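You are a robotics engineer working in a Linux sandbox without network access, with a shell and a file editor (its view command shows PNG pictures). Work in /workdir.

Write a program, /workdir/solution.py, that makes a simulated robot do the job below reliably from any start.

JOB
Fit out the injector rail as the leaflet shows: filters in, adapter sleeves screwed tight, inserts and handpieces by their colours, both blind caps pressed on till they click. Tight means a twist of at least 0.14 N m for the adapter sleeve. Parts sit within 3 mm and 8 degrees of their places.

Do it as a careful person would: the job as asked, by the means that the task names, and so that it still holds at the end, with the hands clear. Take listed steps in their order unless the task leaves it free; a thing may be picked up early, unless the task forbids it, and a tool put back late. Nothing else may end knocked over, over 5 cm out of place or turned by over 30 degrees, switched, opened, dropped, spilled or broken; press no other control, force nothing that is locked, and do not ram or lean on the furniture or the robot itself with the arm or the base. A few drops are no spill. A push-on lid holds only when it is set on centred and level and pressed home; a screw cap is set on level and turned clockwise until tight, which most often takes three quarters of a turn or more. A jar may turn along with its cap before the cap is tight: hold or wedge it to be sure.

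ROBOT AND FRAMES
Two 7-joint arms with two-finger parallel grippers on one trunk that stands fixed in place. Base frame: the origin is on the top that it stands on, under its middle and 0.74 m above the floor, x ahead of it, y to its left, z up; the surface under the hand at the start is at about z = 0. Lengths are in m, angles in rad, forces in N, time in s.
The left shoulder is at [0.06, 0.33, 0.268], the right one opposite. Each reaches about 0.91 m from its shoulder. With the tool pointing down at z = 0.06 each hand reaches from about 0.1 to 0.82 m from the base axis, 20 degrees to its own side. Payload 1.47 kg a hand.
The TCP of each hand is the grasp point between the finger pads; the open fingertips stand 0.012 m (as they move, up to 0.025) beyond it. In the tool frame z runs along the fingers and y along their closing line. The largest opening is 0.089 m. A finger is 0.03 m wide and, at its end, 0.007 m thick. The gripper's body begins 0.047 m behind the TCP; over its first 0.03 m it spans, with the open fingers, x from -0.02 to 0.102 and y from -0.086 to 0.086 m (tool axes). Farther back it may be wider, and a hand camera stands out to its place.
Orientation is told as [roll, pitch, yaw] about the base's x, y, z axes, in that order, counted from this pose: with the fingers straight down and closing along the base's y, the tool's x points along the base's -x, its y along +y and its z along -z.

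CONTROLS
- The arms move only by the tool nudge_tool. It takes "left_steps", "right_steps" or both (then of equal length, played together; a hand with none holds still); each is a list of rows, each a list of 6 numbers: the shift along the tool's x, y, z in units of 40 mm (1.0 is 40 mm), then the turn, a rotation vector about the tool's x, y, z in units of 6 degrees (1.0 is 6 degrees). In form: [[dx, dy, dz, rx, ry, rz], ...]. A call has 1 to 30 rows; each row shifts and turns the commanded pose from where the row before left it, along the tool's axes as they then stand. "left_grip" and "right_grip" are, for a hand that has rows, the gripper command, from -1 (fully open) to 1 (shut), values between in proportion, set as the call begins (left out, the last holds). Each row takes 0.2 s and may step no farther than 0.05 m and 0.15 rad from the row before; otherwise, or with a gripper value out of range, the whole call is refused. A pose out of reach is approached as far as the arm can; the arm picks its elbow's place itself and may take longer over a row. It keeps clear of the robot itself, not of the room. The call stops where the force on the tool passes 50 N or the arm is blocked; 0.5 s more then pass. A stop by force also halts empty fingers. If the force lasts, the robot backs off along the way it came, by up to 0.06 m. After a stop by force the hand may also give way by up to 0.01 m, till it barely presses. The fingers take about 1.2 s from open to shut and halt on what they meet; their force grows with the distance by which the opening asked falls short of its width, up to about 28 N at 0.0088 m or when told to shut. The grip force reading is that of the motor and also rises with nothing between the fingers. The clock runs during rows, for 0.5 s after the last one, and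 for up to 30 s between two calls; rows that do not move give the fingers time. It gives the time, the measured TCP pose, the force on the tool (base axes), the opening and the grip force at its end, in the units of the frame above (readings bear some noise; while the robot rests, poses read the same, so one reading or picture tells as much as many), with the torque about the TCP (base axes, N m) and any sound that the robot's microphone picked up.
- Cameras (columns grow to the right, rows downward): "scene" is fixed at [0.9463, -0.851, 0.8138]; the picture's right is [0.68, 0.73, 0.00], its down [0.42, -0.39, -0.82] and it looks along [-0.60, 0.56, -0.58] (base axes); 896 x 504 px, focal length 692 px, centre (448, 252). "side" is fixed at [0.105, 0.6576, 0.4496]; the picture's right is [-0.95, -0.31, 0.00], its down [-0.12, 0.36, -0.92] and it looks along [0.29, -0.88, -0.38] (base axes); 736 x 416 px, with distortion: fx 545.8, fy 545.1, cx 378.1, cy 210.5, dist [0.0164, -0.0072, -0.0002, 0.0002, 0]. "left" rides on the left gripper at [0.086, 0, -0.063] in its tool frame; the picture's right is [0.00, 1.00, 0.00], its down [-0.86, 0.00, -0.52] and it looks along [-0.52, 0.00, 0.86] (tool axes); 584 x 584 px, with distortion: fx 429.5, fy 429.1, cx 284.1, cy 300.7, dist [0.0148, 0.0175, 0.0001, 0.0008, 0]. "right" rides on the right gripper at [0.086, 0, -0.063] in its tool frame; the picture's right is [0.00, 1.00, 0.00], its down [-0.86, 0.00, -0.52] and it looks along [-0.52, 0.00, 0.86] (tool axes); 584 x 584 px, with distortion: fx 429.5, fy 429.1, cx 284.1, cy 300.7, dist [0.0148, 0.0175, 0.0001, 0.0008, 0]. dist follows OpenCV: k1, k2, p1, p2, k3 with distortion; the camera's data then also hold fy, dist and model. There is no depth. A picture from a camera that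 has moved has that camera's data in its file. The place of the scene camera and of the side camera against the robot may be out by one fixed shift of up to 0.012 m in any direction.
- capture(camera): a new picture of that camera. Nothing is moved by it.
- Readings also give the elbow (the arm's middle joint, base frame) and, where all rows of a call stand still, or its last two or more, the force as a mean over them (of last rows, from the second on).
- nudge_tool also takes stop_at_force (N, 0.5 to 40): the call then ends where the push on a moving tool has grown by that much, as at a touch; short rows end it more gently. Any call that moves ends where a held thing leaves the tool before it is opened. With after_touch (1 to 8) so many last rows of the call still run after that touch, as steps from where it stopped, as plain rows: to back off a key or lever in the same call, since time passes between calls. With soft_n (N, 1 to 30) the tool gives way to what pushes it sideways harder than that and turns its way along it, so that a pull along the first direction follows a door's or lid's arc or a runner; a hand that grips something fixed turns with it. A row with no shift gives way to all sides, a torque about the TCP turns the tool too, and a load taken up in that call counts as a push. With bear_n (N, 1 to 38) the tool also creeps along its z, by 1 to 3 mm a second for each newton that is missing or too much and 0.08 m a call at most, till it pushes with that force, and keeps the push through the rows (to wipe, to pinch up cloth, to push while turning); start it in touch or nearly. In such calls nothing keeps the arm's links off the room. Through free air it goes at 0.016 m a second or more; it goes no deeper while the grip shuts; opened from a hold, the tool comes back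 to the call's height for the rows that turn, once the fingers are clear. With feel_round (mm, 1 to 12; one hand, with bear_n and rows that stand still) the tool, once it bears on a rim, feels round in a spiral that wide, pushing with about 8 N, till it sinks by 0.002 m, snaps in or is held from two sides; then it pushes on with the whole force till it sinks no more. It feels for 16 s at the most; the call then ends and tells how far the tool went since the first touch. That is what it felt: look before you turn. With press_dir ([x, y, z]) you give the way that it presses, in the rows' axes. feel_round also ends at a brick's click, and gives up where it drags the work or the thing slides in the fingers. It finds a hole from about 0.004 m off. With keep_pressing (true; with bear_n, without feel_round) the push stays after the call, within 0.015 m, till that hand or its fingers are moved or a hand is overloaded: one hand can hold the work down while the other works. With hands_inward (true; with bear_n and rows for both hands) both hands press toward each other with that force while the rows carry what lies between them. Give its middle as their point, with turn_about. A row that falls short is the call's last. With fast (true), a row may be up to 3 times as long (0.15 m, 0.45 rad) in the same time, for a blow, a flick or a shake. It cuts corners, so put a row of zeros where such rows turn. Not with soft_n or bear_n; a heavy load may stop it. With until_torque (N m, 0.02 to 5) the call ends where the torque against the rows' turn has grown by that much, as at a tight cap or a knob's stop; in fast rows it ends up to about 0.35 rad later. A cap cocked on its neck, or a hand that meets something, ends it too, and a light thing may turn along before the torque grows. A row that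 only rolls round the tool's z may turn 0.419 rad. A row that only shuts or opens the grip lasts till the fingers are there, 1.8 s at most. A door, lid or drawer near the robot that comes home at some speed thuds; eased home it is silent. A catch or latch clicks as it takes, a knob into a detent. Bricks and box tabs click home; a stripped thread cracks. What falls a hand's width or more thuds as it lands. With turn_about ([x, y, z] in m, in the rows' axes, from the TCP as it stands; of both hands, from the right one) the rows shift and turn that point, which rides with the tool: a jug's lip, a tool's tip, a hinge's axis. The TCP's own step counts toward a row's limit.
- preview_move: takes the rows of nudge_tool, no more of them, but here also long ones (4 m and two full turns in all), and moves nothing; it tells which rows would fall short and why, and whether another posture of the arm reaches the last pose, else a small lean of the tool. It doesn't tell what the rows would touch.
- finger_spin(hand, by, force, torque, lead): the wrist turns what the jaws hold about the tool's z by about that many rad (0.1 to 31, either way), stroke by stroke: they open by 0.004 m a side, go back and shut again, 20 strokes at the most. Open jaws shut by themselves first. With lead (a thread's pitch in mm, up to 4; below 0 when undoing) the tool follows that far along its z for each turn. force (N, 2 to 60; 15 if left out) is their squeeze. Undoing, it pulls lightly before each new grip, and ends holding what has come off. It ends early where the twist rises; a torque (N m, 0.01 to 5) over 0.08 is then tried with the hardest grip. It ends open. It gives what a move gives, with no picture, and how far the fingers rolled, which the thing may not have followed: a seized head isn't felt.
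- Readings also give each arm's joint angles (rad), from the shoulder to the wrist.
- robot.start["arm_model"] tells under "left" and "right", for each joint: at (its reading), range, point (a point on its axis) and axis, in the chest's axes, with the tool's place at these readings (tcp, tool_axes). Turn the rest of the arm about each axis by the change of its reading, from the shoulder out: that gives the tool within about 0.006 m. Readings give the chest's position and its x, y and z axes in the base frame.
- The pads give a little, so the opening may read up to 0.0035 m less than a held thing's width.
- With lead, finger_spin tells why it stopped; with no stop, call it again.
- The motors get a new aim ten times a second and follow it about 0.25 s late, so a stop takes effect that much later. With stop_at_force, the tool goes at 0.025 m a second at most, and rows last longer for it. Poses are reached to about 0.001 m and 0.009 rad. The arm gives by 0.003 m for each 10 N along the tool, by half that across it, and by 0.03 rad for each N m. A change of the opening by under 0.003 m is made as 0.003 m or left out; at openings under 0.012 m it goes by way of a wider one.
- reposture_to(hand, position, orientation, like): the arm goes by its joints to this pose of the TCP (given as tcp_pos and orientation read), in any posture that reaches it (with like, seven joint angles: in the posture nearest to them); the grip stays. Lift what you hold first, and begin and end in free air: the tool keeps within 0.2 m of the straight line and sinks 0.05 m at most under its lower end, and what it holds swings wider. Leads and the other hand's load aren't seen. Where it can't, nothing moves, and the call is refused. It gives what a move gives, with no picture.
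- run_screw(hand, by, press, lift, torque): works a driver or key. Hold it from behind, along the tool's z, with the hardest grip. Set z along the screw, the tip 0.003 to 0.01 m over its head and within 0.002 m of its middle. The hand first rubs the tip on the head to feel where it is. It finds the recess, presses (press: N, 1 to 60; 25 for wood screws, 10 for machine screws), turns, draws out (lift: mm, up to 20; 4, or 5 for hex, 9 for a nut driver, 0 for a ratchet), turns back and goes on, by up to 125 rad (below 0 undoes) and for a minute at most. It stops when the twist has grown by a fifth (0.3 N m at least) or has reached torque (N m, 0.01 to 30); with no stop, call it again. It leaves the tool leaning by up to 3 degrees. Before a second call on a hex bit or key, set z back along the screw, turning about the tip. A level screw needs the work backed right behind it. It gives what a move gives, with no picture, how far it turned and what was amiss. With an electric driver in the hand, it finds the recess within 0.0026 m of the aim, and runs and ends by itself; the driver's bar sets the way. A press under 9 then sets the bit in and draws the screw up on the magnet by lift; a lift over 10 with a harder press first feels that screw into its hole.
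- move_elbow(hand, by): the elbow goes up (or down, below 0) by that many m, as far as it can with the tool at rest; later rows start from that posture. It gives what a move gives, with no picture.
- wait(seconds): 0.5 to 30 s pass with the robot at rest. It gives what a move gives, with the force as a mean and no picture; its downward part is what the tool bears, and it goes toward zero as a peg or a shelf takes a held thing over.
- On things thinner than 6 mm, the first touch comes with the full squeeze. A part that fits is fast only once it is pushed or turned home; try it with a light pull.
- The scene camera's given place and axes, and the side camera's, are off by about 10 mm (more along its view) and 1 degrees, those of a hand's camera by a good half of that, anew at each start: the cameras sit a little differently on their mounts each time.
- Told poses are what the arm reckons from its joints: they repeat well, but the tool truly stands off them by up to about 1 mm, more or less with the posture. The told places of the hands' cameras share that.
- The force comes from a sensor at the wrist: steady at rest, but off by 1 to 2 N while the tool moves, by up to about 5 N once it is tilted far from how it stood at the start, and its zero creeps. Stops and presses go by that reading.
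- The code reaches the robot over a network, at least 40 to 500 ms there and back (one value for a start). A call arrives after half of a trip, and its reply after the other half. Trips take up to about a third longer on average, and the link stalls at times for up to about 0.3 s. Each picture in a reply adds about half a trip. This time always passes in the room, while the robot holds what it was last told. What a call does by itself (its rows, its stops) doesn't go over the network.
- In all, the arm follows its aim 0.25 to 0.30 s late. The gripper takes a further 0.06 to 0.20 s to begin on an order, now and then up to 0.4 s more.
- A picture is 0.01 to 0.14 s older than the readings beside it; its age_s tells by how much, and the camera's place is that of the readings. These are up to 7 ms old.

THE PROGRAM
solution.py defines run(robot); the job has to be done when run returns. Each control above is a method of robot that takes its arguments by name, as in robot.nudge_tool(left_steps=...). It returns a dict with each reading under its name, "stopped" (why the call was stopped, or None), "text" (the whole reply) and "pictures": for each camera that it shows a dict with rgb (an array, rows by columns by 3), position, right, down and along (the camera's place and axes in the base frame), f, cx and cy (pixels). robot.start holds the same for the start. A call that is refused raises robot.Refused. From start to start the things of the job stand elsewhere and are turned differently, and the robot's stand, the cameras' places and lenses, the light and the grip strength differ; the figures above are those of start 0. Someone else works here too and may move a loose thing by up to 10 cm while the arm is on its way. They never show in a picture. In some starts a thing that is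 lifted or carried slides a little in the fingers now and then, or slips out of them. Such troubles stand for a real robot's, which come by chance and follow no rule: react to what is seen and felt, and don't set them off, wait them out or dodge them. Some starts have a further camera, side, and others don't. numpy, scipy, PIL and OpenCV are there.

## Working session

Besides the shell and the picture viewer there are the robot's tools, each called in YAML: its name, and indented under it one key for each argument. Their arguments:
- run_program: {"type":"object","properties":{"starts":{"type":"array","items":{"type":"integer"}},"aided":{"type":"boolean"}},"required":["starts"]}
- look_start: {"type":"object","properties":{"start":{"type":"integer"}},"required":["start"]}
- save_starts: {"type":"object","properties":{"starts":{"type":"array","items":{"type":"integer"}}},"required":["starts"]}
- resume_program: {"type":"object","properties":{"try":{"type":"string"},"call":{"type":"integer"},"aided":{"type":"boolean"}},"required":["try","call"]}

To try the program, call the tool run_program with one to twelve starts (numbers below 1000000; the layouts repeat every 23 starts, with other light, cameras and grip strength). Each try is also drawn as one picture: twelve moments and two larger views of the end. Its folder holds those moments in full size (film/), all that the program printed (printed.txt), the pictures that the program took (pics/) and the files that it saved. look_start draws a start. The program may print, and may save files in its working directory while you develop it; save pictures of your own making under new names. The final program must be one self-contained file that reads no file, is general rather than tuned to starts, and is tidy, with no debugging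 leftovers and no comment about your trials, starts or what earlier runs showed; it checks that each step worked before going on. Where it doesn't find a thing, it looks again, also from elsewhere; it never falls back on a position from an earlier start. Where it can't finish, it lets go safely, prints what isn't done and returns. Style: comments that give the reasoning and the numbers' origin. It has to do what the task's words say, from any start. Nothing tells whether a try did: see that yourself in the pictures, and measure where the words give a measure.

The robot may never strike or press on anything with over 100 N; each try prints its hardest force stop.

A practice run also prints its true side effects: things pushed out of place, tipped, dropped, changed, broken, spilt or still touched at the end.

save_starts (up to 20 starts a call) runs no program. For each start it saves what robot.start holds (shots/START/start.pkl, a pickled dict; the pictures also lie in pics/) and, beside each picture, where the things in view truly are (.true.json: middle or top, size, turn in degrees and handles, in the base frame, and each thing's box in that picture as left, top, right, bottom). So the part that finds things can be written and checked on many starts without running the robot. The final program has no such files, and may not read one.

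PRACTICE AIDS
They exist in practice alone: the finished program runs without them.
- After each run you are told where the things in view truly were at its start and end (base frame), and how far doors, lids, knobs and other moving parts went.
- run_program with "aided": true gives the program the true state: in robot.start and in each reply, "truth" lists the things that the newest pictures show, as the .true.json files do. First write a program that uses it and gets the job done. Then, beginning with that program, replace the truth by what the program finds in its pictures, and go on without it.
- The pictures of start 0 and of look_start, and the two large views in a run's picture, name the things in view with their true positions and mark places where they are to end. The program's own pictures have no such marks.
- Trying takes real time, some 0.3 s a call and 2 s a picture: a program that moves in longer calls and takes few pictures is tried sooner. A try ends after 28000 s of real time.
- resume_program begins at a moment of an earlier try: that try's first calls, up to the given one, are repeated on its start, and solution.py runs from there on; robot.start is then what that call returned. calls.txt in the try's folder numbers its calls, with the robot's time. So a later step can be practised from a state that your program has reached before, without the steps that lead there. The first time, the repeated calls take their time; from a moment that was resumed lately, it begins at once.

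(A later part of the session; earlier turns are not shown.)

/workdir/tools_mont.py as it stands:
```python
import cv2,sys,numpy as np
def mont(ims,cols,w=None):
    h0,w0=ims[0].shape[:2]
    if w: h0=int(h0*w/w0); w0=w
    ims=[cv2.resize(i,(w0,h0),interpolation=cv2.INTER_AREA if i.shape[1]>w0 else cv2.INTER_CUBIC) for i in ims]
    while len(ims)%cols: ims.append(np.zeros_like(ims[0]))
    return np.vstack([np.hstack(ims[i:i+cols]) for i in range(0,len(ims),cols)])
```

View /workdir/tmp/m0.png

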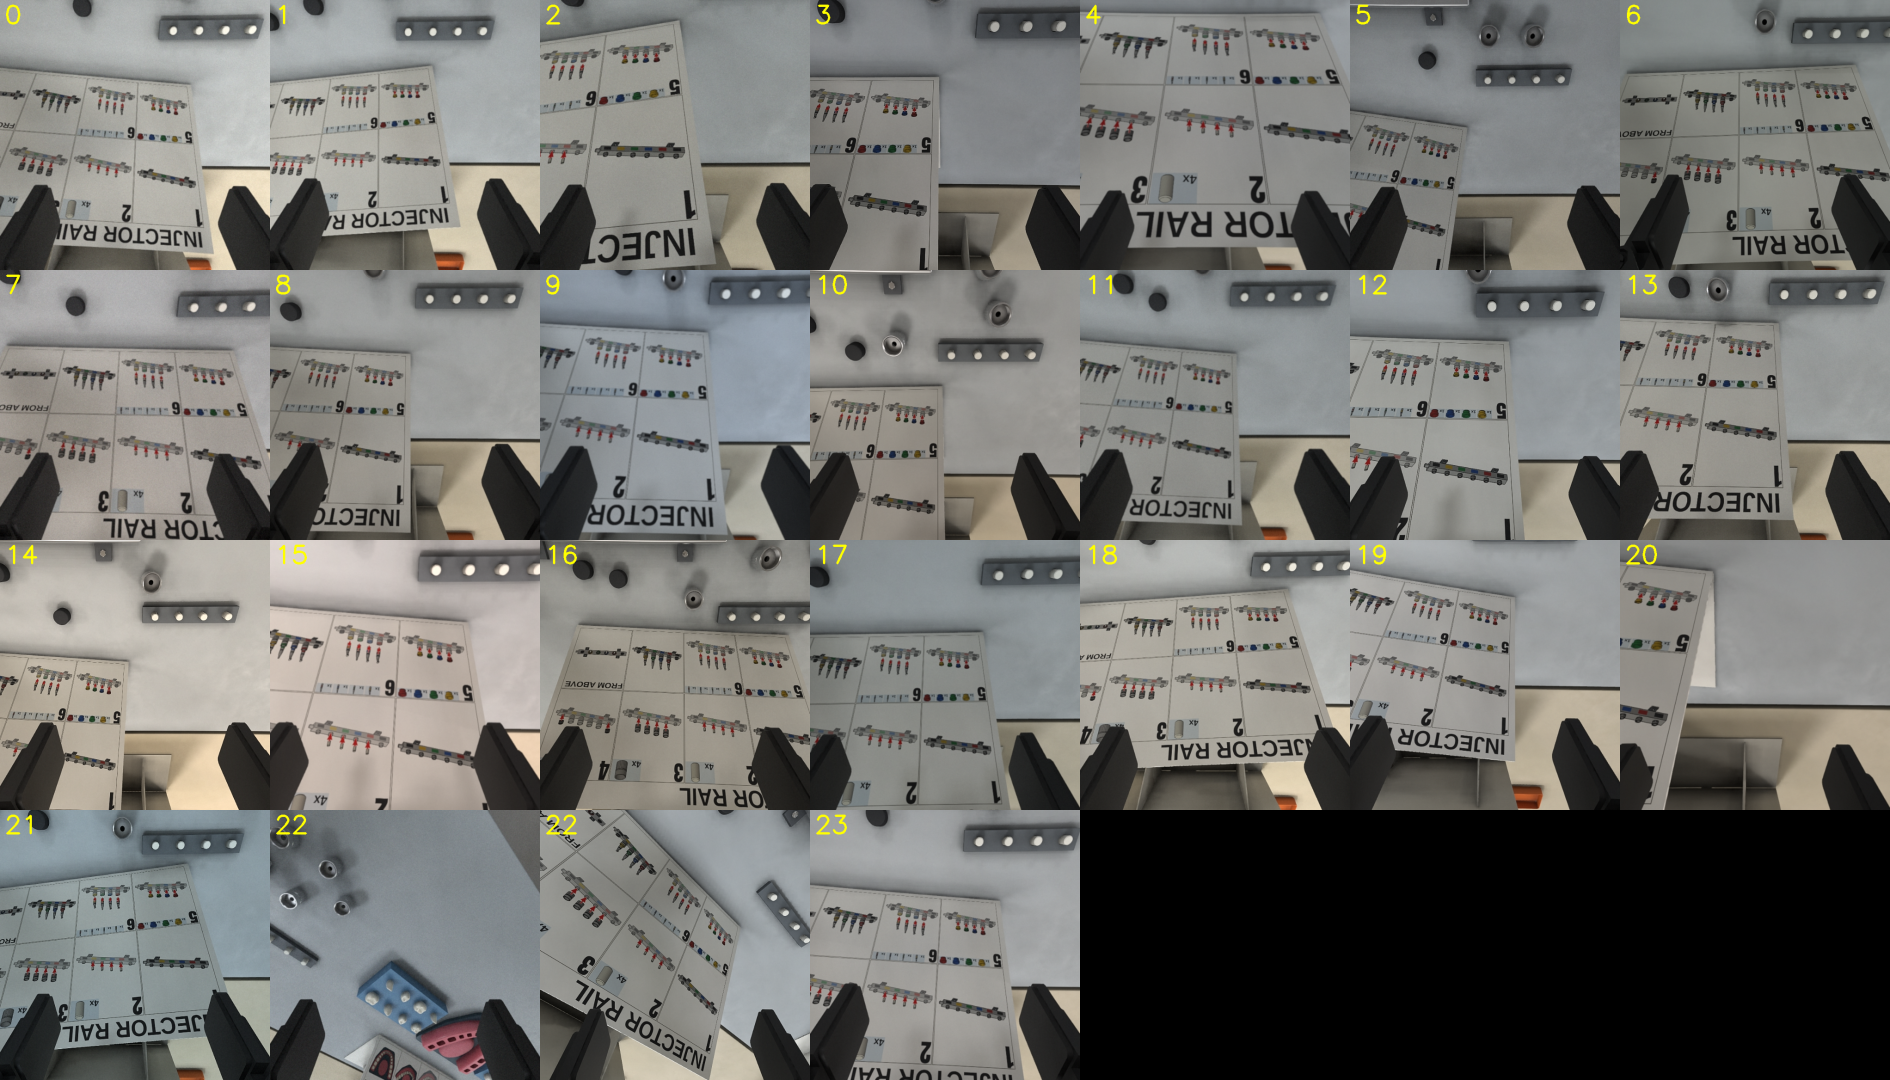

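```bash
cd /workdir; python3 - <<'E'
import sys; sys.path.insert(0,'dev')
from lib0 import *
for n in [f'v{i:02d}' for i in range(20)]+[f'h{i}' for i in range(5)]:
    d=pickle.load(open(f'runs/004_start0/{n}.pkl','rb')); pic=d['pic']; R=d['R'];p=d['p']
    C=np.c_[pic['right'],pic['down'],pic['along']]
    a=np.radians(31.16); C0=np.c_[[0,1,0],[-np.cos(a),0,-np.sin(a)],[-np.sin(a),0,np.cos(a)]]
    Rt=C@C0.T
    print(n,R.T@(pic['position']-p),Rt.T@(pic['position']-p),Rot.from_matrix(R.T@Rt).as_rotvec(),pic['position'],pic['along'],d['d']['taken'])
E
```

```text
v00 [ 0.0862 -0.0004 -0.0627] [ 0.0861 -0.0006 -0.0629] [-0.0005 -0.0019  0.0022] [0.2141 0.2495 0.3128] [ 0.5173 -0.0007 -0.8558] 
v01 [ 0.0861 -0.0004 -0.0629] [ 0.0861 -0.0006 -0.0629] [-0.0005  0.0001  0.0022] [0.2141 0.2495 0.3128] [ 0.5174 -0.0007 -0.8558] 
v02 [ 0.0861 -0.0003 -0.0629] [ 0.0861 -0.0005 -0.0629] [-0.0004  0.0001  0.0022] [0.2141 0.2495 0.3127] [ 0.5173 -0.0008 -0.8558] 
v03 [ 0.0862 -0.0003 -0.0627] [ 0.0861 -0.0005 -0.0629] [-0.0004 -0.0019  0.0022] [0.2141 0.2495 0.3127] [ 0.5174 -0.0008 -0.8558] 
v04 [ 0.0862 -0.0003 -0.0628] [ 0.0861 -0.0005 -0.063 ] [-0.0004 -0.0019  0.0022] [0.2141 0.2495 0.3127] [ 0.5174 -0.0008 -0.8558] 
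v05 [ 0.0859 -0.0005 -0.063 ] [ 0.0859 -0.0007 -0.0629] [0.0006 0.0003 0.002 ] [ 0.1834 -0.1319  0.312 ] [ 0.5189  0.0001 -0.8548] 
v06 [ 0.0862 -0.0004 -0.0624] [ 0.0861 -0.0006 -0.0625] [ 0.0011 -0.0017  0.0005] [ 0.1842 -0.1312  0.1823] [ 0.5189 -0.0005 -0.8549] 
v07 [ 0.0863 -0.0001 -0.0624] [ 0.0862 -0.0003 -0.0625] [ 0.0008 -0.0009  0.0007] [ 0.1739 -0.0505  0.1424] [ 0.5182 -0.0004 -0.8553] 
v08 [ 0.0858 -0.0006 -0.0628] [ 0.0858 -0.0007 -0.0628] [ 0.0012 -0.0001  0.0003] [ 0.1725 -0.1307  0.1431] [ 0.5192 -0.0005 -0.8546] 
v09 [ 0.0858 -0.0003 -0.0631] [ 0.0857 -0.0005 -0.0632] [ 0.0012 -0.0013  0.0015] [ 0.174  -0.2208  0.1426] [ 0.5211 -0.0001 -0.8535] 
v10 [ 0.0865 -0.0006 -0.0623] [ 0.0864 -0.0008 -0.0625] [ 0.0006 -0.0014  0.0009] [ 0.2639 -0.1505  0.1335] [ 0.5169  0.004  -0.856 ] 
v11 [ 0.0859 -0.0007 -0.0631] [ 0.0859 -0.0008 -0.063 ] [0.0009 0.0005 0.0004] [ 0.2006 -0.1923  0.152 ] [ 0.3643  0.3693 -0.8549] 
v12 [ 0.0862 -0.0007 -0.0626] [ 0.0862 -0.0008 -0.0625] [0.0015 0.0004 0.001 ] [ 0.2602 -0.2166  0.1529] [ 0.0028  0.5188 -0.8549] 
v13 [ 0.0856 -0.0018 -0.0611] [ 0.0854 -0.0015 -0.0615] [ 0.0002 -0.0042 -0.0034] [ 0.3208 -0.191   0.1527] [-0.3609  0.3674 -0.8572] 
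v14 [ 0.086  -0.0006 -0.0629] [ 0.086  -0.0007 -0.0628] [-0.0003  0.0004  0.0008] [ 0.3461 -0.132   0.1518] [-0.5191  0.0229 -0.8543] 
v15 [ 0.0859 -0.0016 -0.0626] [ 0.086  -0.0015 -0.0625] [-0.0009  0.0009 -0.0002] [ 0.3219 -0.0715  0.1525] [-0.3816 -0.3484 -0.8562] 
v16 [ 0.0863 -0.0009 -0.0629] [ 0.0863 -0.0009 -0.0628] [-0.0024  0.0005  0.0009] [ 0.269  -0.0433  0.1525] [-0.0547 -0.5159 -0.8549] 
v17 [ 0.0867 -0.0003 -0.0631] [ 0.0866 -0.0005 -0.0633] [ 0.0004 -0.0018  0.0026] [ 0.1557 -0.1311  0.1147] [ 0.8103  0.004  -0.586 ] 
v18 [ 0.0853 -0.0004 -0.0632] [ 0.0851 -0.0008 -0.0634] [ 0.0039 -0.0022  0.0025] [ 0.1738 -0.1947  0.1144] [ 0.8099 -0.0036 -0.5866] 
v19 [ 0.0863 -0.0002 -0.063 ] [ 0.0862 -0.0002 -0.0631] [-0.001  -0.0008  0.0003] [ 0.2055 -0.1304  0.1817] [ 0.1481 -0.0016 -0.989 ] 
h0 [ 0.0863  0.0008 -0.0634] [ 0.0863  0.0006 -0.0634] [ 0.0021 -0.0001  0.0015] [ 0.2531 -0.415   0.1742] [ 0.9107 -0.0009 -0.4131] 
h1 [ 0.0863  0.0002 -0.0634] [ 0.0863  0.0002 -0.0634] [-0.0007  0.0005  0.0007] [ 0.2937 -0.4133  0.2233] [ 0.5143 -0.0104 -0.8575] 
h2 [ 0.086   0.0006 -0.0636] [ 0.0861  0.0005 -0.0633] [ 0.0031  0.0026 -0.0006] [ 0.3799 -0.4757  0.2229] [ 0.0017  0.5169 -0.856 ] 
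h3 [ 0.0864  0.0004 -0.0634] [ 0.0864  0.0002 -0.0634] [0.0009 0.0009 0.0014] [ 0.3788 -0.5276  0.1637] [ 0.0029  0.9099 -0.4149] 
h4 [ 0.086   0.0008 -0.0632] [ 0.0861  0.0006 -0.063 ] [0.0003 0.0023 0.0029] [ 0.4812 -0.4241  0.1953] [-0.745   0.0325 -0.6663] 
```

```bash
cd /workdir; cat > dev/cam0.py <<'E'
import sys; sys.path.insert(0,'/workdir/dev'); sys.path.insert(0,'/workdir')
from lib0 import *
from tools_mont import mont
from scipy.optimize import least_squares
from scipy import ndimage as ndi
A_=np.radians(31.16); C0=np.c_[[0,1,0],[-np.cos(A_),0,-np.sin(A_)],[-np.sin(A_),0,np.cos(A_)]]
class Cam:
    def __init__(s,pic,delta=np.zeros(6)):
        s.pic=pic; s.rgb=pic['rgb']; s.C=np.c_[pic['right'],pic['down'],pic['along']]; s.C=Rot.from_matrix(s.C).as_matrix(); s.P=np.array(pic['position'],float)
        s.K=np.array([[pic['f'],0,pic['cx']],[0,pic.get('fy',pic['f']),pic['cy']],[0,0,1]]); s.D=np.array(pic.get('dist',np.zeros(5)),float); s.set(delta)
    def set(s,delta):
        s.pos=s.P+s.C@delta[:3]; s.R=s.C@Rot.from_rotvec(delta[3:]).as_matrix(); return s
    def proj(s,X):
        c=(np.asarray(X,float)-s.pos)@s.R; x=c[...,0]/c[...,2]; y=c[...,1]/c[...,2]; r2=x*x+y*y; k1,k2,p1,p2,k3=s.D
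        g=1+k1*r2+k2*r2*r2+k3*r2**3
        return np.stack([s.K[0,0]*(x*g+2*p1*x*y+p2*(r2+2*x*x))+s.K[0,2], s.K[1,1]*(y*g+p1*(r2+2*y*y)+2*p2*x*y)+s.K[1,2]],-1)
    def ray(s,uv):
        n=cv2.undistortPoints(np.asarray(uv,float).reshape(-1,1,2),s.K,s.D).reshape(-1,2)
        return np.c_[n,np.ones(len(n))]@s.R.T
    def onz(s,uv,z):
        r=s.ray(uv); return s.pos+r*((z-s.pos[2])/r[:,2])[:,None]
def load(p): return pickle.load(open(p,'rb'))
E
python3 - <<'E'
import sys; sys.path.insert(0,'dev')
from cam0 import *
# SIFT bundle adjustment over the left hand's views
names=[f'v{i:02d}' for i in range(5,20)]+['v00']
V=[load(f'runs/004_start0/{n}.pkl') for n in names]
cams=[Cam(v['pic']) for v in V]
sift=cv2.SIFT_create(contrastThreshold=0.015)
F=[]
for c in cams:
    g=cv2.cvtColor(c.rgb,cv2.COLOR_RGB2GRAY); m=np.full(g.shape,255,np.uint8); m[395:,:135]=0; m[395:,465:]=0
    F.append(sift.detectAndCompute(g,m))
bf=cv2.BFMatcher(); M=[]
for i in range(len(cams)):
  for j in range(i+1,len(cams)):
    ms=[a for a,b in bf.knnMatch(F[i][1],F[j][1],k=2) if a.distance<0.7*b.distance]
    if not ms: continue
    a=np.array([F[i][0][m.queryIdx].pt for m in ms]); b=np.array([F[j][0][m.trainIdx].pt for m in ms])
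    M.append((i,j,a,b))
def res(d,M):
    out=[]
    for c in cams: c.set(d)
    for i,j,a,b in M:
        ra=cams[i].ray(a); rb=cams[j].ray(b); t=cams[j].pos-cams[i].pos; n=np.cross(ra,rb)
        out.append(n@t/np.linalg.norm(n,axis=1)*1000)
    return np.concatenate(out)
r=least_squares(res,np.zeros(6),args=(M,),loss='cauchy',f_scale=2,x_scale=0.001); r=least_squares(res,r.x,args=(M,),loss='cauchy',f_scale=0.4,x_scale=0.001)
print(r.x,len(r.fun),np.percentile(abs(r.fun),[25,50,75]))
k=0
for i,j,a,b in M:
    f=r.fun[k:k+len(a)];k+=len(a)
    if len(a)>15: print(i,j,len(a),np.round(np.median(f),2),end=' | ')
np.save('tmp/d0.npy',r.x)
ims=[]
for n,box in (('v08',(110,270,420,440)),('v10',(110,0,420,170)),('v12',(130,170,440,340)),('v17',(90,180,400,350))):
    im=cv2.imread(f'runs/004_start0/{n}.png')[box[1]:box[3],box[0]:box[2]]; ims.append(im)
cv2.imwrite('tmp/m0.png',mont(ims,2,930))
E
```

```text
[ 0.0009  0.0403  0.1002 -0.0378  0.0053 -0.0104] 2149 [ 0.797  14.5397 57.259 ]
0 1 60 2.39 | 0 2 27 6.68 | 0 3 19 59.49 | 0 4 26 92.09 | 0 5 29 5.46 | 0 10 16 18.0 | 0 12 138 0.11 | 0 13 135 15.49 | 0 14 41 35.74 | 0 15 26 3.12 | 1 2 23 -40.82 | 1 3 36 -0.09 | 1 4 25 48.36 | 1 6 41 -20.97 | 1 14 37 -1.79 | 2 3 44 0.59 | 2 4 53 -2.05 | 2 6 16 -20.92 | 2 12 23 36.0 | 2 14 24 -52.93 | 3 4 36 -2.53 | 3 6 17 5.28 | 3 12 29 -0.56 | 3 13 28 57.08 | 3 14 19 1.5 | 4 13 16 -27.54 | 4 14 16 54.47 | 5 14 16 33.65 | 6 12 22 0.25 | 6 14 41 0.23 | 7 14 19 -0.75 | 7 15 16 -360.78 | 8 9 16 0.17 | 8 10 22 0.73 | 8 14 18 -0.48 | 9 14 19 0.08 | 11 12 19 0.38 | 11 14 29 0.21 | 12 13 170 -0.16 | 12 14 43 -0.04 | 13 14 34 57.09 | 13 15 20 229.91 | 
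```

View /workdir/tmp/m0.png

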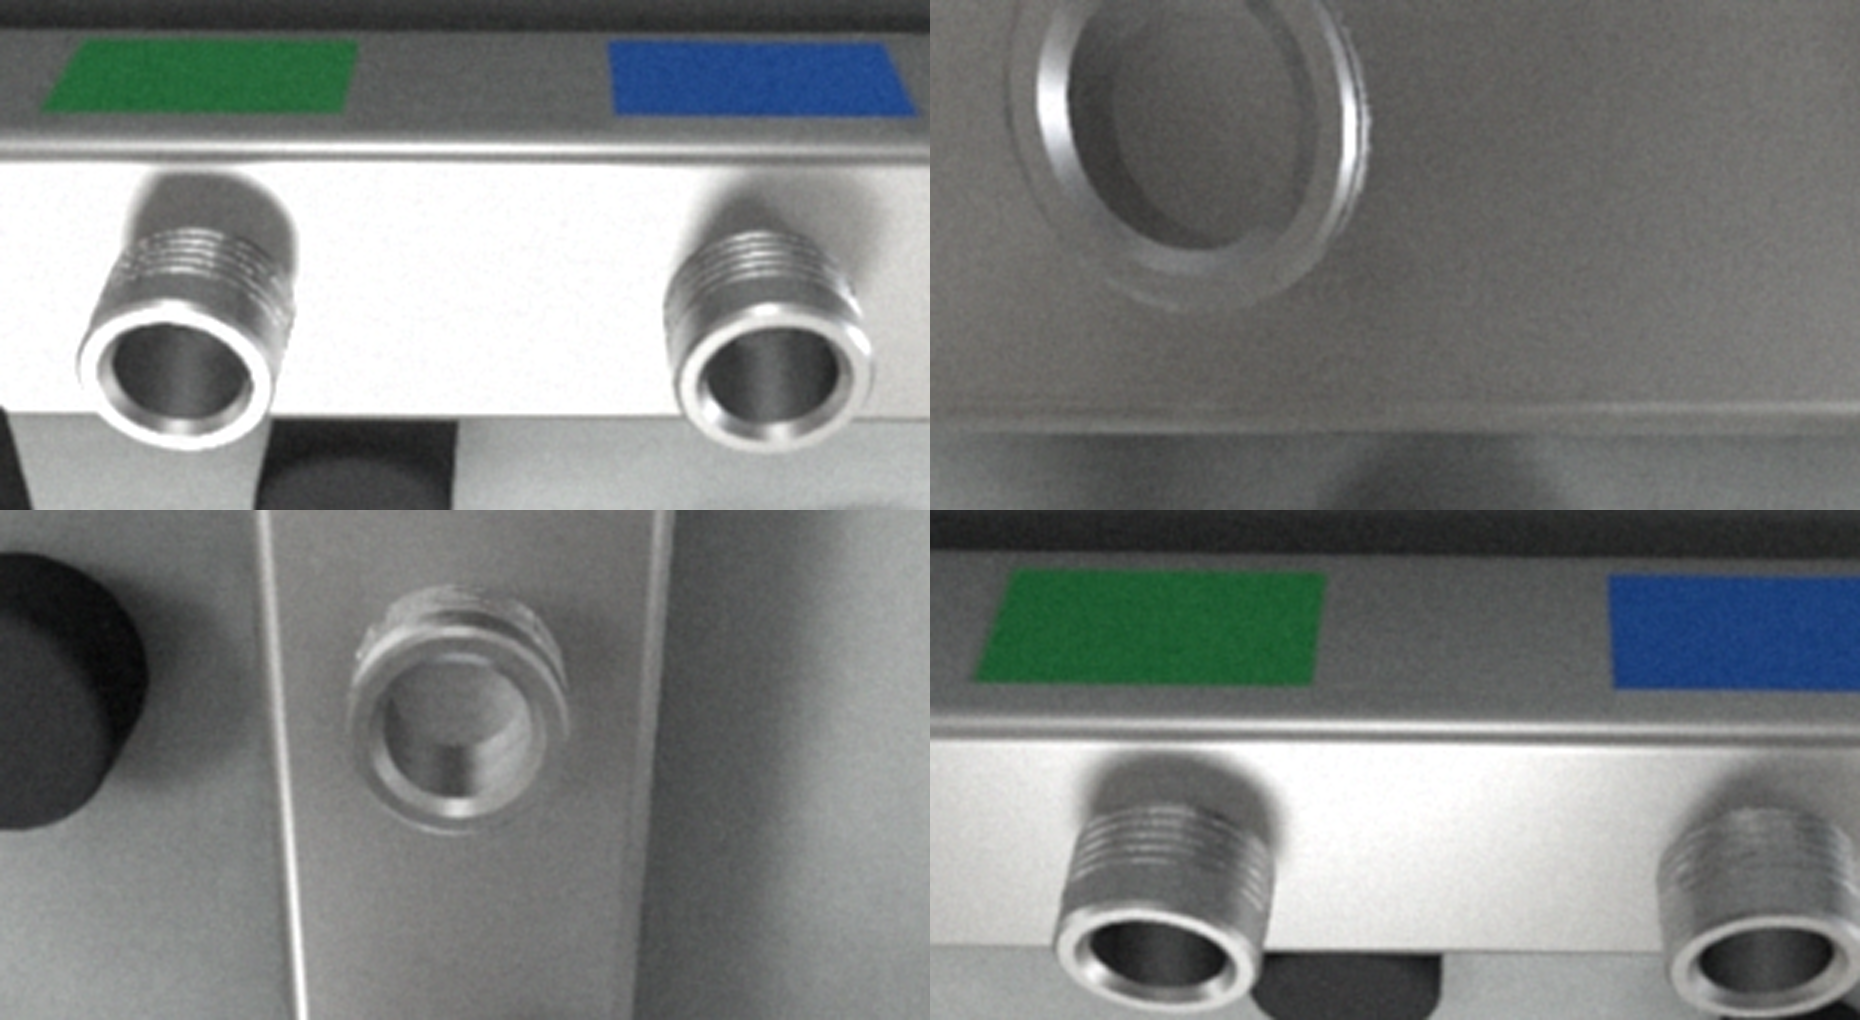

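```bash
cd /workdir; cat >> dev/cam0.py <<'E'
def circ(c,r,n=48,a0=0,a1=2*np.pi):
    a=np.linspace(a0,a1,n,endpoint=False)
    return np.array(c)+r*np.c_[np.cos(a),np.sin(a),0*a], np.c_[np.sin(a),-np.cos(a),0*a]
def seg(a,b,n=10,m=0.12):
    a=np.array(a,float);b=np.array(b,float); t=np.linspace(m,1-m,n)[:,None]
    return a+(b-a)*t, np.tile((b-a)/np.linalg.norm(b-a),(n,1))
def normals(cam,X,T):
    u=cam.proj(X); t=cam.proj(X+1e-4*T)-u; t/=np.linalg.norm(t,axis=1)[:,None]+1e-12
    return u,np.c_[-t[:,1],t[:,0]]
def search(img,u,n,reach,pol=0,step=0.5):
    s=np.arange(-reach-1,reach+1.01,step); t=np.c_[n[:,1],-n[:,0]]
    prof=0
    for k in (-1.5,0,1.5):
        P=u[:,None]+s[None,:,None]*n[:,None]+k*t[:,None]
        prof=prof+ndi.map_coordinates(img,[P[...,1],P[...,0]],order=1,mode='nearest')/3
    g=ndi.gaussian_filter1d(prof,1.2,axis=1,order=1)/step
    g=np.abs(g) if np.isscalar(pol) and pol==0 else g*np.reshape(pol,(-1,1))
    gi=g[:,1:-1]*((g[:,1:-1]>=g[:,:-2])&(g[:,1:-1]>=g[:,2:]))
    k=np.argmax(gi*np.exp(-0.5*(s[1:-1]/reach)**2),axis=1)+1; i=np.arange(len(u))
    a,b,c=g[i,k-1],g[i,k],g[i,k+1]; off=s[k]+step*np.clip(0.5*(a-c)/(a-2*b+c-1e-9),-1,1)
    ok=(u>4).all(1)&(u<579).all(1)&(gi[i,k-1]>0)
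    return u+off[:,None]*n, b*ok
def hullmask(u,tol=0.15):
    h=cv2.convexHull(u.astype(np.float32))
    return np.array([abs(cv2.pointPolygonTest(h,(float(p[0]),float(p[1])),True))<tol for p in u])
def cyl(cam,c,r,z0,z1,n=48):
    a,ta=circ([c[0],c[1],z0],r,n); b,tb=circ([c[0],c[1],z1],r,n)
    d=cam.pos[:2]-np.array(c[:2]); D=np.linalg.norm(d); th=np.arctan2(d[1],d[0]); w=np.arccos(min(1,r/D))
    X=[a,b];T=[ta,tb]
    for sg in (-1,1):
        p=np.array(c[:2])+r*np.array([np.cos(th+sg*w),np.sin(th+sg*w)]); x,t=seg([*p,z0],[*p,z1],8); X.append(x);T.append(t)
    return np.vstack(X),np.vstack(T)
def draw(cam,pts,scale=2,col=(0,0,255),im=None):
    if im is None: im=cv2.resize(cam.rgb[...,::-1],None,fx=scale,fy=scale,interpolation=cv2.INTER_CUBIC)
    for p in pts:
        if np.all(np.abs(p)<2000): cv2.circle(im,(int((p[0]+.5)*scale*16-8),int((p[1]+.5)*scale*16-8)),12,col,-1,cv2.LINE_AA,4)
    return im
E
python3 - <<'E'
import sys; sys.path.insert(0,'dev')
from cam0 import *
V={i:Cam(load(f'runs/004_start0/v{i:02d}.pkl')['pic']) for i in range(5,20)}
# hand-picked: port top centres (green, blue), cap top centres
obs={'g':{5:(233,190),6:(191,294),8:(169,392),12:(282,241),14:(426,343),17:(167,324)},'b':{5:(328,190),6:(353,295),8:(366,393),14:(233,348),17:(368,327)},
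'c1':{5:(255,249),6:(237,357),10:(268,251),12:(126,235),14:(390,139)},'c2':{5:(349,298),6:(377,419),8:(389,502),10:(481,365)}}
keys=list(obs)
def res(x):
    out=[x[:3]/0.005*0.5,x[3:6]/0.01*0.5]
    for k,key in enumerate(keys):
        for i,uv in obs[key].items(): out.append(V[i].set(x[:6]).proj(x[6+3*k:9+3*k])-uv)
    return np.concatenate(out)
r=least_squares(res,np.r_[np.zeros(6),[0.26,-0.15,0.06]*4],x_scale=0.001); print(r.x[:6],r.x[6:].reshape(-1,3),np.round(r.fun,1))
d=r.x[:6]; np.save('tmp/d0.npy',d)
for i in V: V[i].set(d)
# label corners
def tri(o):
    f=lambda x:np.concatenate([V[i].proj(x)-uv for i,uv in o.items()]); r=least_squares(f,[0.26,-0.15,0.05]); return r.x,np.round(r.fun,1)
print(tri({8:(110+85/3,270+42/3),17:(90+85/3,180+60/3)}),tri({8:(110+358/3,270+44/3),17:(90+397/3,180+65/3)}),tri({8:(110+42/3,270+110/3),17:(90+45/3,180+170/3)}))
print(V[5].onz([(42,189),(138,189),(233,190),(328,190),(422,190),(518,190)],r.x[8]))
E
```

```text
[-0.0026  0.0006  0.0009  0.0005 -0.0064 -0.0078] [[ 0.2647 -0.169   0.0455]
 [ 0.2647 -0.1093  0.0459]
 [ 0.3185 -0.1584  0.0154]
 [ 0.3611 -0.0849  0.0161]] [-0.3  0.1  0.1  0.  -0.3 -0.4 -0.6  0.   0.6 -1.   0.2 -1.  -0.8  2.1  2.1 -0.5 -0.4 -0.1 -0.2  0.5  1.1 -0.7  0.1  0.2 -0.1  0.  -1.   0.   0.3 -0.1 -0.2
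 -0.3 -0.5  0.1 -0.2  0.2 -0.4  0.  -0.2  0.5  0.   1.6 -1.  -1.3  0.8 -0.3]
(array([ 0.2459, -0.185 ,  0.0126]), array([-0.4, -0.1,  0.4,  0. ])) (array([ 0.2458, -0.1533,  0.0129]), array([ 0.1,  0. , -0.1, -0. ])) (array([ 0.2446, -0.1844,  0.0295]), array([-0.9, -0.2,  0.8,  0. ]))
[[ 0.265  -0.2879  0.0455]
 [ 0.2644 -0.2281  0.0455]
 [ 0.2647 -0.1686  0.0455]
 [ 0.2645 -0.1091  0.0455]
 [ 0.2644 -0.0507  0.0455]
 [ 0.2645  0.0082  0.0455]]
```

```bash
cd /workdir; cat > dev/ba1.py <<'E'
from cam0 import *
ids=list(range(5,20))
V={i:Cam(load(f'/workdir/runs/004_start0/v{i:02d}.pkl')['pic']) for i in ids}
G={i:ndi.gaussian_filter(V[i].rgb.astype(float).mean(2),0.6) for i in ids}
SAT={i:ndi.gaussian_filter(V[i].rgb.astype(float).max(2)-V[i].rgb.min(2),0.6) for i in ids}
P=dict(x=0.2646,y=-0.139,yaw=0.0,pitch=0.0595,zt=0.0455,rb=0.0065,zb=0.0445,rc=0.0077,lx=-0.019,lw=0.016,l0=0.0125,l1=0.029,c1x=.3185,c1y=-.1584,c2x=.3611,c2y=-.0849,cr=0.0125,ch=0.016,ly=0.,dz=0.)
names=list(P); x0=np.r_[np.load('/workdir/tmp/d0.npy'),list(P.values()),np.zeros(6*len(ids))]
def setup(x,i):
    k=ids.index(i); e=x[6+len(names)+6*k:][:6]; c=V[i].set(x[:6]); c.pos=c.pos+e[:3]; c.R=Rot.from_rotvec(e[3:]).as_matrix()@c.R; return c
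def model(x,i):
    p=dict(zip(names,x[6:])); c=setup(x,i); Rz=Rot.from_euler('z',p['yaw']).as_matrix(); o=np.array([p['x'],p['y'],0]); out=[]
    for k in range(6):
        y=(k-2.5)*p['pitch']
        X,T=circ([0,y,p['zb']],p['rb'],32); out.append(('bore',X@Rz.T+o,T@Rz.T))
        X,T=circ([0,y,p['zt']],p['rc'],32); out.append(('ch',X@Rz.T+o,T@Rz.T))
        if 1<=k<=4:
            y+=p['ly']
            q=[(p['lx'],y-p['lw'],p['l0']),(p['lx'],y+p['lw'],p['l0']),(p['lx'],y+p['lw'],p['l1']),(p['lx'],y-p['lw'],p['l1'])]
            for a in range(4):
                X,T=seg(q[a],q[(a+1)%4],8,0.2); out.append(('lab',X@Rz.T+o,T@Rz.T))
    for n in ('c1','c2'):
        X,T=cyl(c,[p[n+'x'],p[n+'y']],p['cr'],0,p['ch']); out.append(('cap',X,T))
    return c,out
x=x0.copy()
for it,reach in enumerate((4,3,2,2,1.5)):
    meas={}
    for i in ids:
        c,out=model(x,i); m=[]
        for kind,X,T in out:
            u,n=normals(c,X,T); d=X-c.pos; far=(d[:,:2]*(X[:,:2]-X[:,:2].mean(0))).sum(1)/np.linalg.norm(d[:,:2],axis=1)/np.linalg.norm(X[:,:2]-X[:,:2].mean(0),axis=1).clip(1e-6)
            q,s=search(SAT[i] if kind=='lab' else G[i],u,n,reach); ok=s>(6 if kind!='lab' else 10)
            ok&=~((u[:,1]>390)&((u[:,0]<140)|(u[:,0]>460)))
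            if kind=='lab' and c.pos[0]>0.21: ok[:]=False
            if kind=='cap': ok&=hullmask(u)
            if kind=='bore': ok&=far>0.1
            if kind=='ch': ok&=(it>1)
            m.append((q,n,ok))
        meas[i]=m
    def res(x):
        o=[]
        for i in ids:
            c,out=model(x,i); X=np.vstack([a[1] for a in out]); q,n,ok=[np.concatenate([m[k] for m in meas[i]]) for k in range(3)]
            o.append(((c.proj(X[ok])-q[ok])*n[ok]).sum(1)/0.3)
        e=x[6+len(names):].reshape(-1,6)/np.r_[[0.0003]*3,[0.001]*3]
        return np.concatenate(o),np.r_[e.ravel()*4,x[6+names.index('dz')]/1e-3]
    for _ in range(3):
        r,pr=res(x); J=np.array([(np.concatenate(res(x+1e-6*np.eye(len(x))[k]))-np.r_[r,pr])/1e-6 for k in range(len(x))]).T
        w=np.r_[1/np.sqrt(1+(r/1.5)**2),np.ones(len(pr))]
        x=x-np.linalg.solve((J*w[:,None]**2).T@J+np.eye(len(x))*1e3,(J*w[:,None]**2).T@np.r_[r,pr])
    print(x[:6],{k:round(v*1000,2) for k,v in zip(names,x[6:].tolist())},len(r),np.median(abs(r))*0.3)
print(x[6+len(names):].reshape(-1,6)*1000)
np.save('/workdir/tmp/ba1.npy',x)
ims=[]
for i in (6,8,12,17):
    c,out=model(x,i); ims.append(draw(c,np.vstack([c.proj(a[1])[m[2]] for a,m in zip(out,meas[i])]))[250:950])
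cv2.imwrite('/workdir/tmp/m0.png',mont(ims,2,950))
E
cd dev; time python3 ba1.py
```

```text
[-0.0031  0.0002  0.0007  0.0025 -0.0035 -0.0082] {'x': 264.83, 'y': -139.16, 'yaw': 1.23, 'pitch': 60.07, 'zt': 45.5, 'rb': 6.57, 'zb': 45.17, 'rc': 7.7, 'lx': -20.54, 'lw': 15.76, 'l0': 12.83, 'l1': 28.81, 'c1x': 318.05, 'c1y': -158.39, 'c2x': 361.64, 'c2y': -84.21, 'cr': 13.77, 'ch': 16.82, 'ly': -0.04, 'dz': 0.0} 2535 0.26317937455406304
[-0.0032  0.0001  0.0011  0.0026 -0.0033 -0.0075] {'x': 264.83, 'y': -139.2, 'yaw': 0.63, 'pitch': 60.04, 'zt': 45.5, 'rb': 6.61, 'zb': 45.21, 'rc': 7.7, 'lx': -20.49, 'lw': 15.74, 'l0': 12.51, 'l1': 28.46, 'c1x': 317.65, 'c1y': -158.38, 'c2x': 361.38, 'c2y': -84.37, 'cr': 13.87, 'ch': 18.02, 'ly': -0.01, 'dz': 0.0} 2994 0.16233653556583755
[-0.0032  0.0001  0.0011  0.0029 -0.0034 -0.0072] {'x': 264.84, 'y': -139.21, 'yaw': 0.3, 'pitch': 60.04, 'zt': 46.36, 'rb': 6.61, 'zb': 45.28, 'rc': 7.74, 'lx': -20.51, 'lw': 15.74, 'l0': 12.57, 'l1': 28.52, 'c1x': 317.63, 'c1y': -158.41, 'c2x': 361.41, 'c2y': -84.4, 'cr': 13.87, 'ch': 18.19, 'ly': -0.01, 'dz': 0.0} 4288 0.2446579729914468
[-0.0032  0.0001  0.0011  0.0029 -0.0034 -0.0074] {'x': 264.82, 'y': -139.23, 'yaw': 0.38, 'pitch': 60.05, 'zt': 46.63, 'rb': 6.61, 'zb': 45.26, 'rc': 7.78, 'lx': -20.46, 'lw': 15.74, 'l0': 12.51, 'l1': 28.47, 'c1x': 317.62, 'c1y': -158.41, 'c2x': 361.39, 'c2y': -84.41, 'cr': 13.86, 'ch': 18.23, 'ly': -0.01, 'dz': 0.0} 4234 0.17810448409199514
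[-0.0032  0.0001  0.0011  0.0029 -0.0034 -0.0074] {'x': 264.82, 'y': -139.23, 'yaw': 0.42, 'pitch': 60.05, 'zt': 46.63, 'rb': 6.62, 'zb': 45.26, 'rc': 7.78, 'lx': -20.46, 'lw': 15.74, 'l0': 12.51, 'l1': 28.47, 'c1x': 317.62, 'c1y': -158.41, 'c2x': 361.39, 'c2y': -84.4, 'cr': 13.86, 'ch': 18.24, 'ly': -0.01, 'dz': 0.0} 4216 0.17705052682856073
[[ 0.0328 -0.0962  0.0951 -0.2922 -0.4936 -0.1064]
 [-0.1075  0.1842 -0.0726  0.1698  0.2367  0.1939]
 [ 0.021   0.0211 -0.195   0.0458  0.1586  0.3089]
 [-0.0663 -0.0675  0.039  -0.5211  0.2575  0.3263]
 [-0.0402 -0.1344 -0.0936 -0.5856  0.2722  0.3368]
 [ 0.36    0.0876  0.1208 -0.3004 -0.9943  0.0851]
 [ 0.2239  0.0265 -0.085  -0.2136  0.4341  0.0851]
 [ 0.0766  0.1643  0.0355  0.236   0.2346  0.2481]
 [-0.1554 -0.3318  0.6955 -0.4387  0.5759 -0.9187]
 [-0.1393  0.0431 -0.074  -0.393  -0.0689 -0.8729]
 [ 0.0603  0.0714  0.0722 -0.7215 -0.1625 -0.702 ]
 [-0.0777  0.0222  0.0421 -1.0734  0.1492  0.284 ]
 [ 0.0284 -0.0179 -0.2422 -0.3199  0.9392  0.1932]
 [-0.5717  0.1624 -0.6069  0.2965  1.3277  0.3381]
 [ 0.355  -0.135  -0.157  -0.6746 -0.4683  0.519 ]]
real	0m23.986s
user	0m25.615s
sys	0m0.108s
```

```bash
cd /workdir; python3 - <<'E'
import sys; sys.path.insert(0,'dev')
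from cam0 import *
ims=[]
for n,box in (('v10',(0,384,200,584)),('v10',(384,384,584,584)),('v02',(50,354,280,584)),('v04',(185,354,415,584))):
    im=cv2.imread(f'runs/004_start0/{n}.png')[box[1]:box[3],box[0]:box[2]]; im=(255*(im/255.)**0.5).astype(np.uint8); ims.append(im)
cv2.imwrite('tmp/m0.png',mont(ims,2,600))
E
```

```text
(no output)
```

View /workdir/tmp/m0.png

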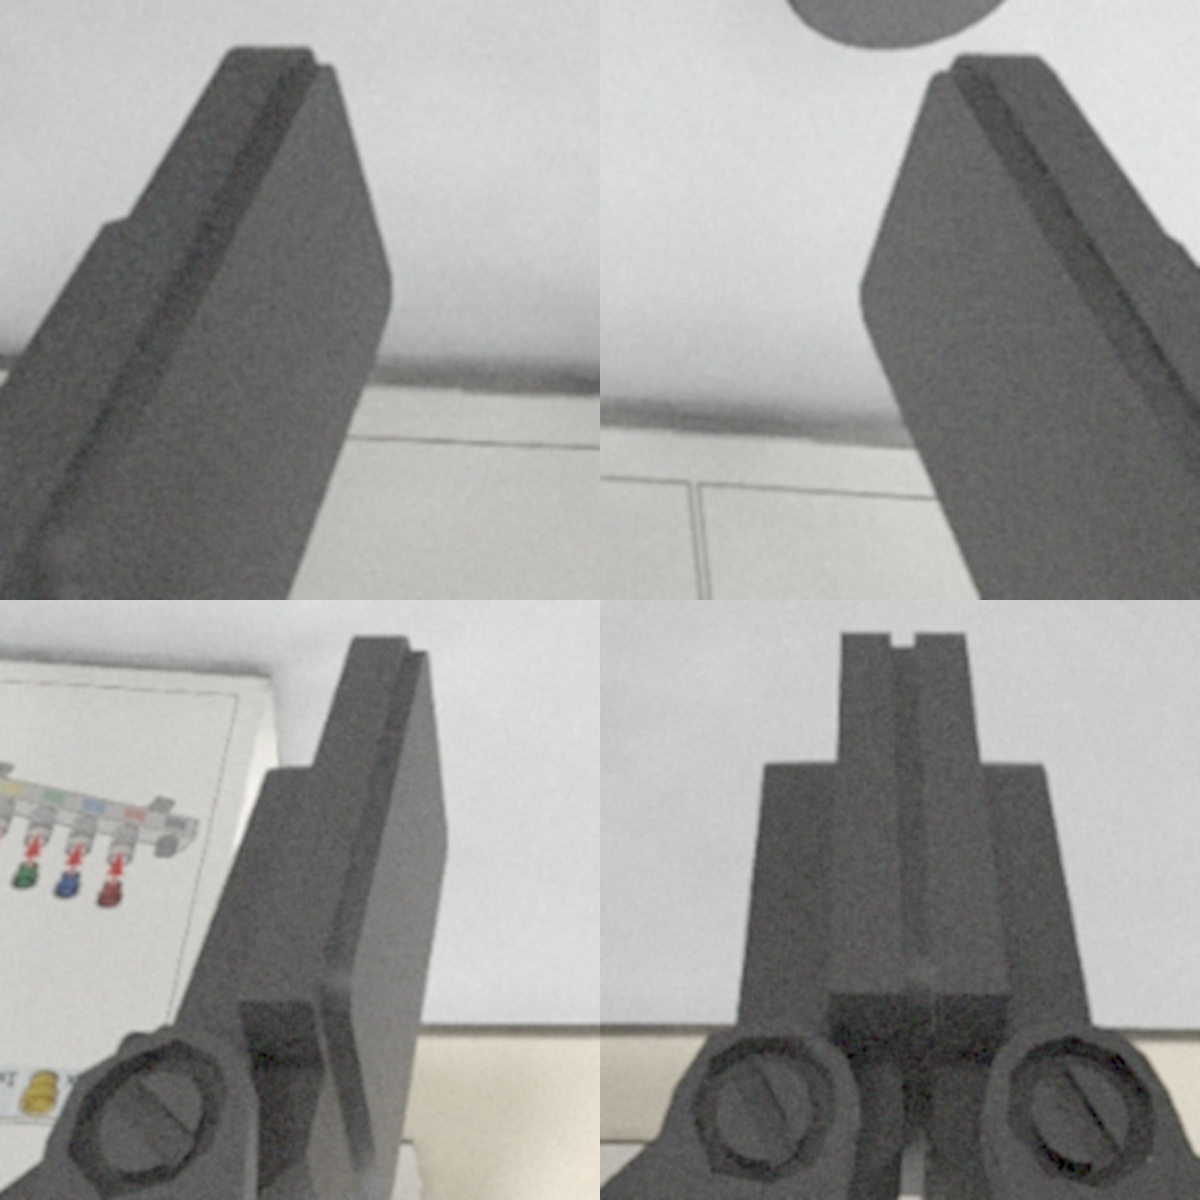

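```bash
cd /workdir; cat > dev/fing1.py <<'E'
from cam0 import *
D=[load(f'/workdir/runs/004_start0/v{i:02d}.pkl') for i in (0,1,2,3,4,10,14)]
delta=np.load('/workdir/tmp/ba1.npy')[:6]
def toolcam(pic,delta):
    c=Cam(pic); c.C=C0; c.P=np.array([0.086,0,-0.063]); return c.set(delta)
P=dict(a=0.016,t=0.0065,tip=0.012,e=0.001,b=0.015,c=0.008,d=0.012,t2=0.0145,y0=0.,dw=0.,rz=0.,rx=0.)
names=list(P)
def model(x,w):
    p=dict(zip(names,x)); z=p['tip']+np.sqrt(0.055**2-(w/2-0.009)**2)-0.04204; h=w/2+p['dw']; out=[]
    for s in (-1,1):
        L=[((p['a'],h+0.002,z),(p['a'],h+p['t'],z),5,0.2),((p['a'],h+p['t'],z),(p['a'],h+p['t'],z-0.014),12,0.1)]
        if w>0.03: L+=[((p['b'],h,z-p['e']),(-p['b'],h,z-p['e']),16,0.12),((-p['b'],h,z-p['e']),(-p['b'],h,z-0.03),16,0.1)]
        if w<0.05: L+=[((p['c'],h+0.009,z-p['d']),(p['c'],h+p['t2'],z-p['d']),5,0.15),((p['c'],h+p['t2'],z-p['d']),(p['c'],h+p['t2'],z-p['d']-0.018),12,0.1)]
        for A,B,n,m in L:
            X,T=seg(np.array(A)*[1,s,1],np.array(B)*[1,s,1],n,m); out.append((X+[0,p['y0'],0],T))
    Rm=Rot.from_rotvec([p['rx'],0,p['rz']]).as_matrix()
    return np.vstack([o[0] for o in out])@Rm.T,np.vstack([o[1] for o in out])
x=np.array(list(P.values())); x0=x.copy(); cams=[toolcam(d['pic'],delta) for d in D]
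for reach in (9,5,3,2,2):
    M=[]
    for c,d in zip(cams,D):
        X,T=model(x,d['w']); u,n=normals(c,X,T); q,s=search(c.rgb.mean(2),u,n,reach); M.append((q,n,s>12))
    f=lambda x:np.concatenate([(((c.proj(model(x,d['w'])[0])-q)*n).sum(1))[ok] for c,d,(q,n,ok) in zip(cams,D,M)]+[(x-x0)*100])
    r=least_squares(f,x,loss='soft_l1',f_scale=0.3,x_scale=1e-3); x=r.x
    print({k:round(v*1000,2) for k,v in zip(names,x.tolist())},np.median(abs(r.fun)))
for c,d,(q,n,ok) in zip(cams,D,M):
    e=((c.proj(model(x,d['w'])[0])-q)*n).sum(1)[ok]; print(d['w'],np.round(np.std(e),2),np.round(np.median(abs(e)),2))
cv2.imwrite('/workdir/tmp/m0.png',mont([draw(cams[i],cams[i].proj(model(x,D[i]['w'])[0]))[700:] for i in (0,2,3,4)],2,800))
E
cd dev; python3 fing1.py
```

```text
{'a': 16.25, 't': 6.69, 'tip': 9.22, 'e': -1.45, 'b': 14.52, 'c': 10.13, 'd': 10.84, 't2': 12.82, 'y0': 0.75, 'dw': 0.04, 'rz': -4.87, 'rx': -0.66} 0.22830880642742415
{'a': 16.32, 't': 6.68, 'tip': 9.14, 'e': -1.53, 'b': 14.52, 'c': 10.72, 'd': 11.33, 't2': 12.56, 'y0': 0.77, 'dw': 0.05, 'rz': -4.55, 'rx': -0.17} 0.23043730339467208
{'a': 16.32, 't': 6.68, 'tip': 9.14, 'e': -1.54, 'b': 14.52, 'c': 10.72, 'd': 11.33, 't2': 12.56, 'y0': 0.77, 'dw': 0.05, 'rz': -4.57, 'rx': -0.21} 0.22543168283799525
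{'a': 16.32, 't': 6.68, 'tip': 9.14, 'e': -1.53, 'b': 14.52, 'c': 10.72, 'd': 11.34, 't2': 12.56, 'y0': 0.77, 'dw': 0.05, 'rz': -4.57, 'rx': -0.21} 0.22562573660502394
{'a': 16.32, 't': 6.68, 'tip': 9.14, 'e': -1.53, 'b': 14.52, 'c': 10.72, 'd': 11.34, 't2': 12.56, 'y0': 0.77, 'dw': 0.05, 'rz': -4.57, 'rx': -0.21} 0.22573415262315738
0.0889 0.22 0.09
0.0667 0.5 0.48
0.0441 0.25 0.18
0.0218 1.3 0.93
0.0 1.45 0.63
0.0885 0.19 0.09
0.0885 0.18 0.18
```

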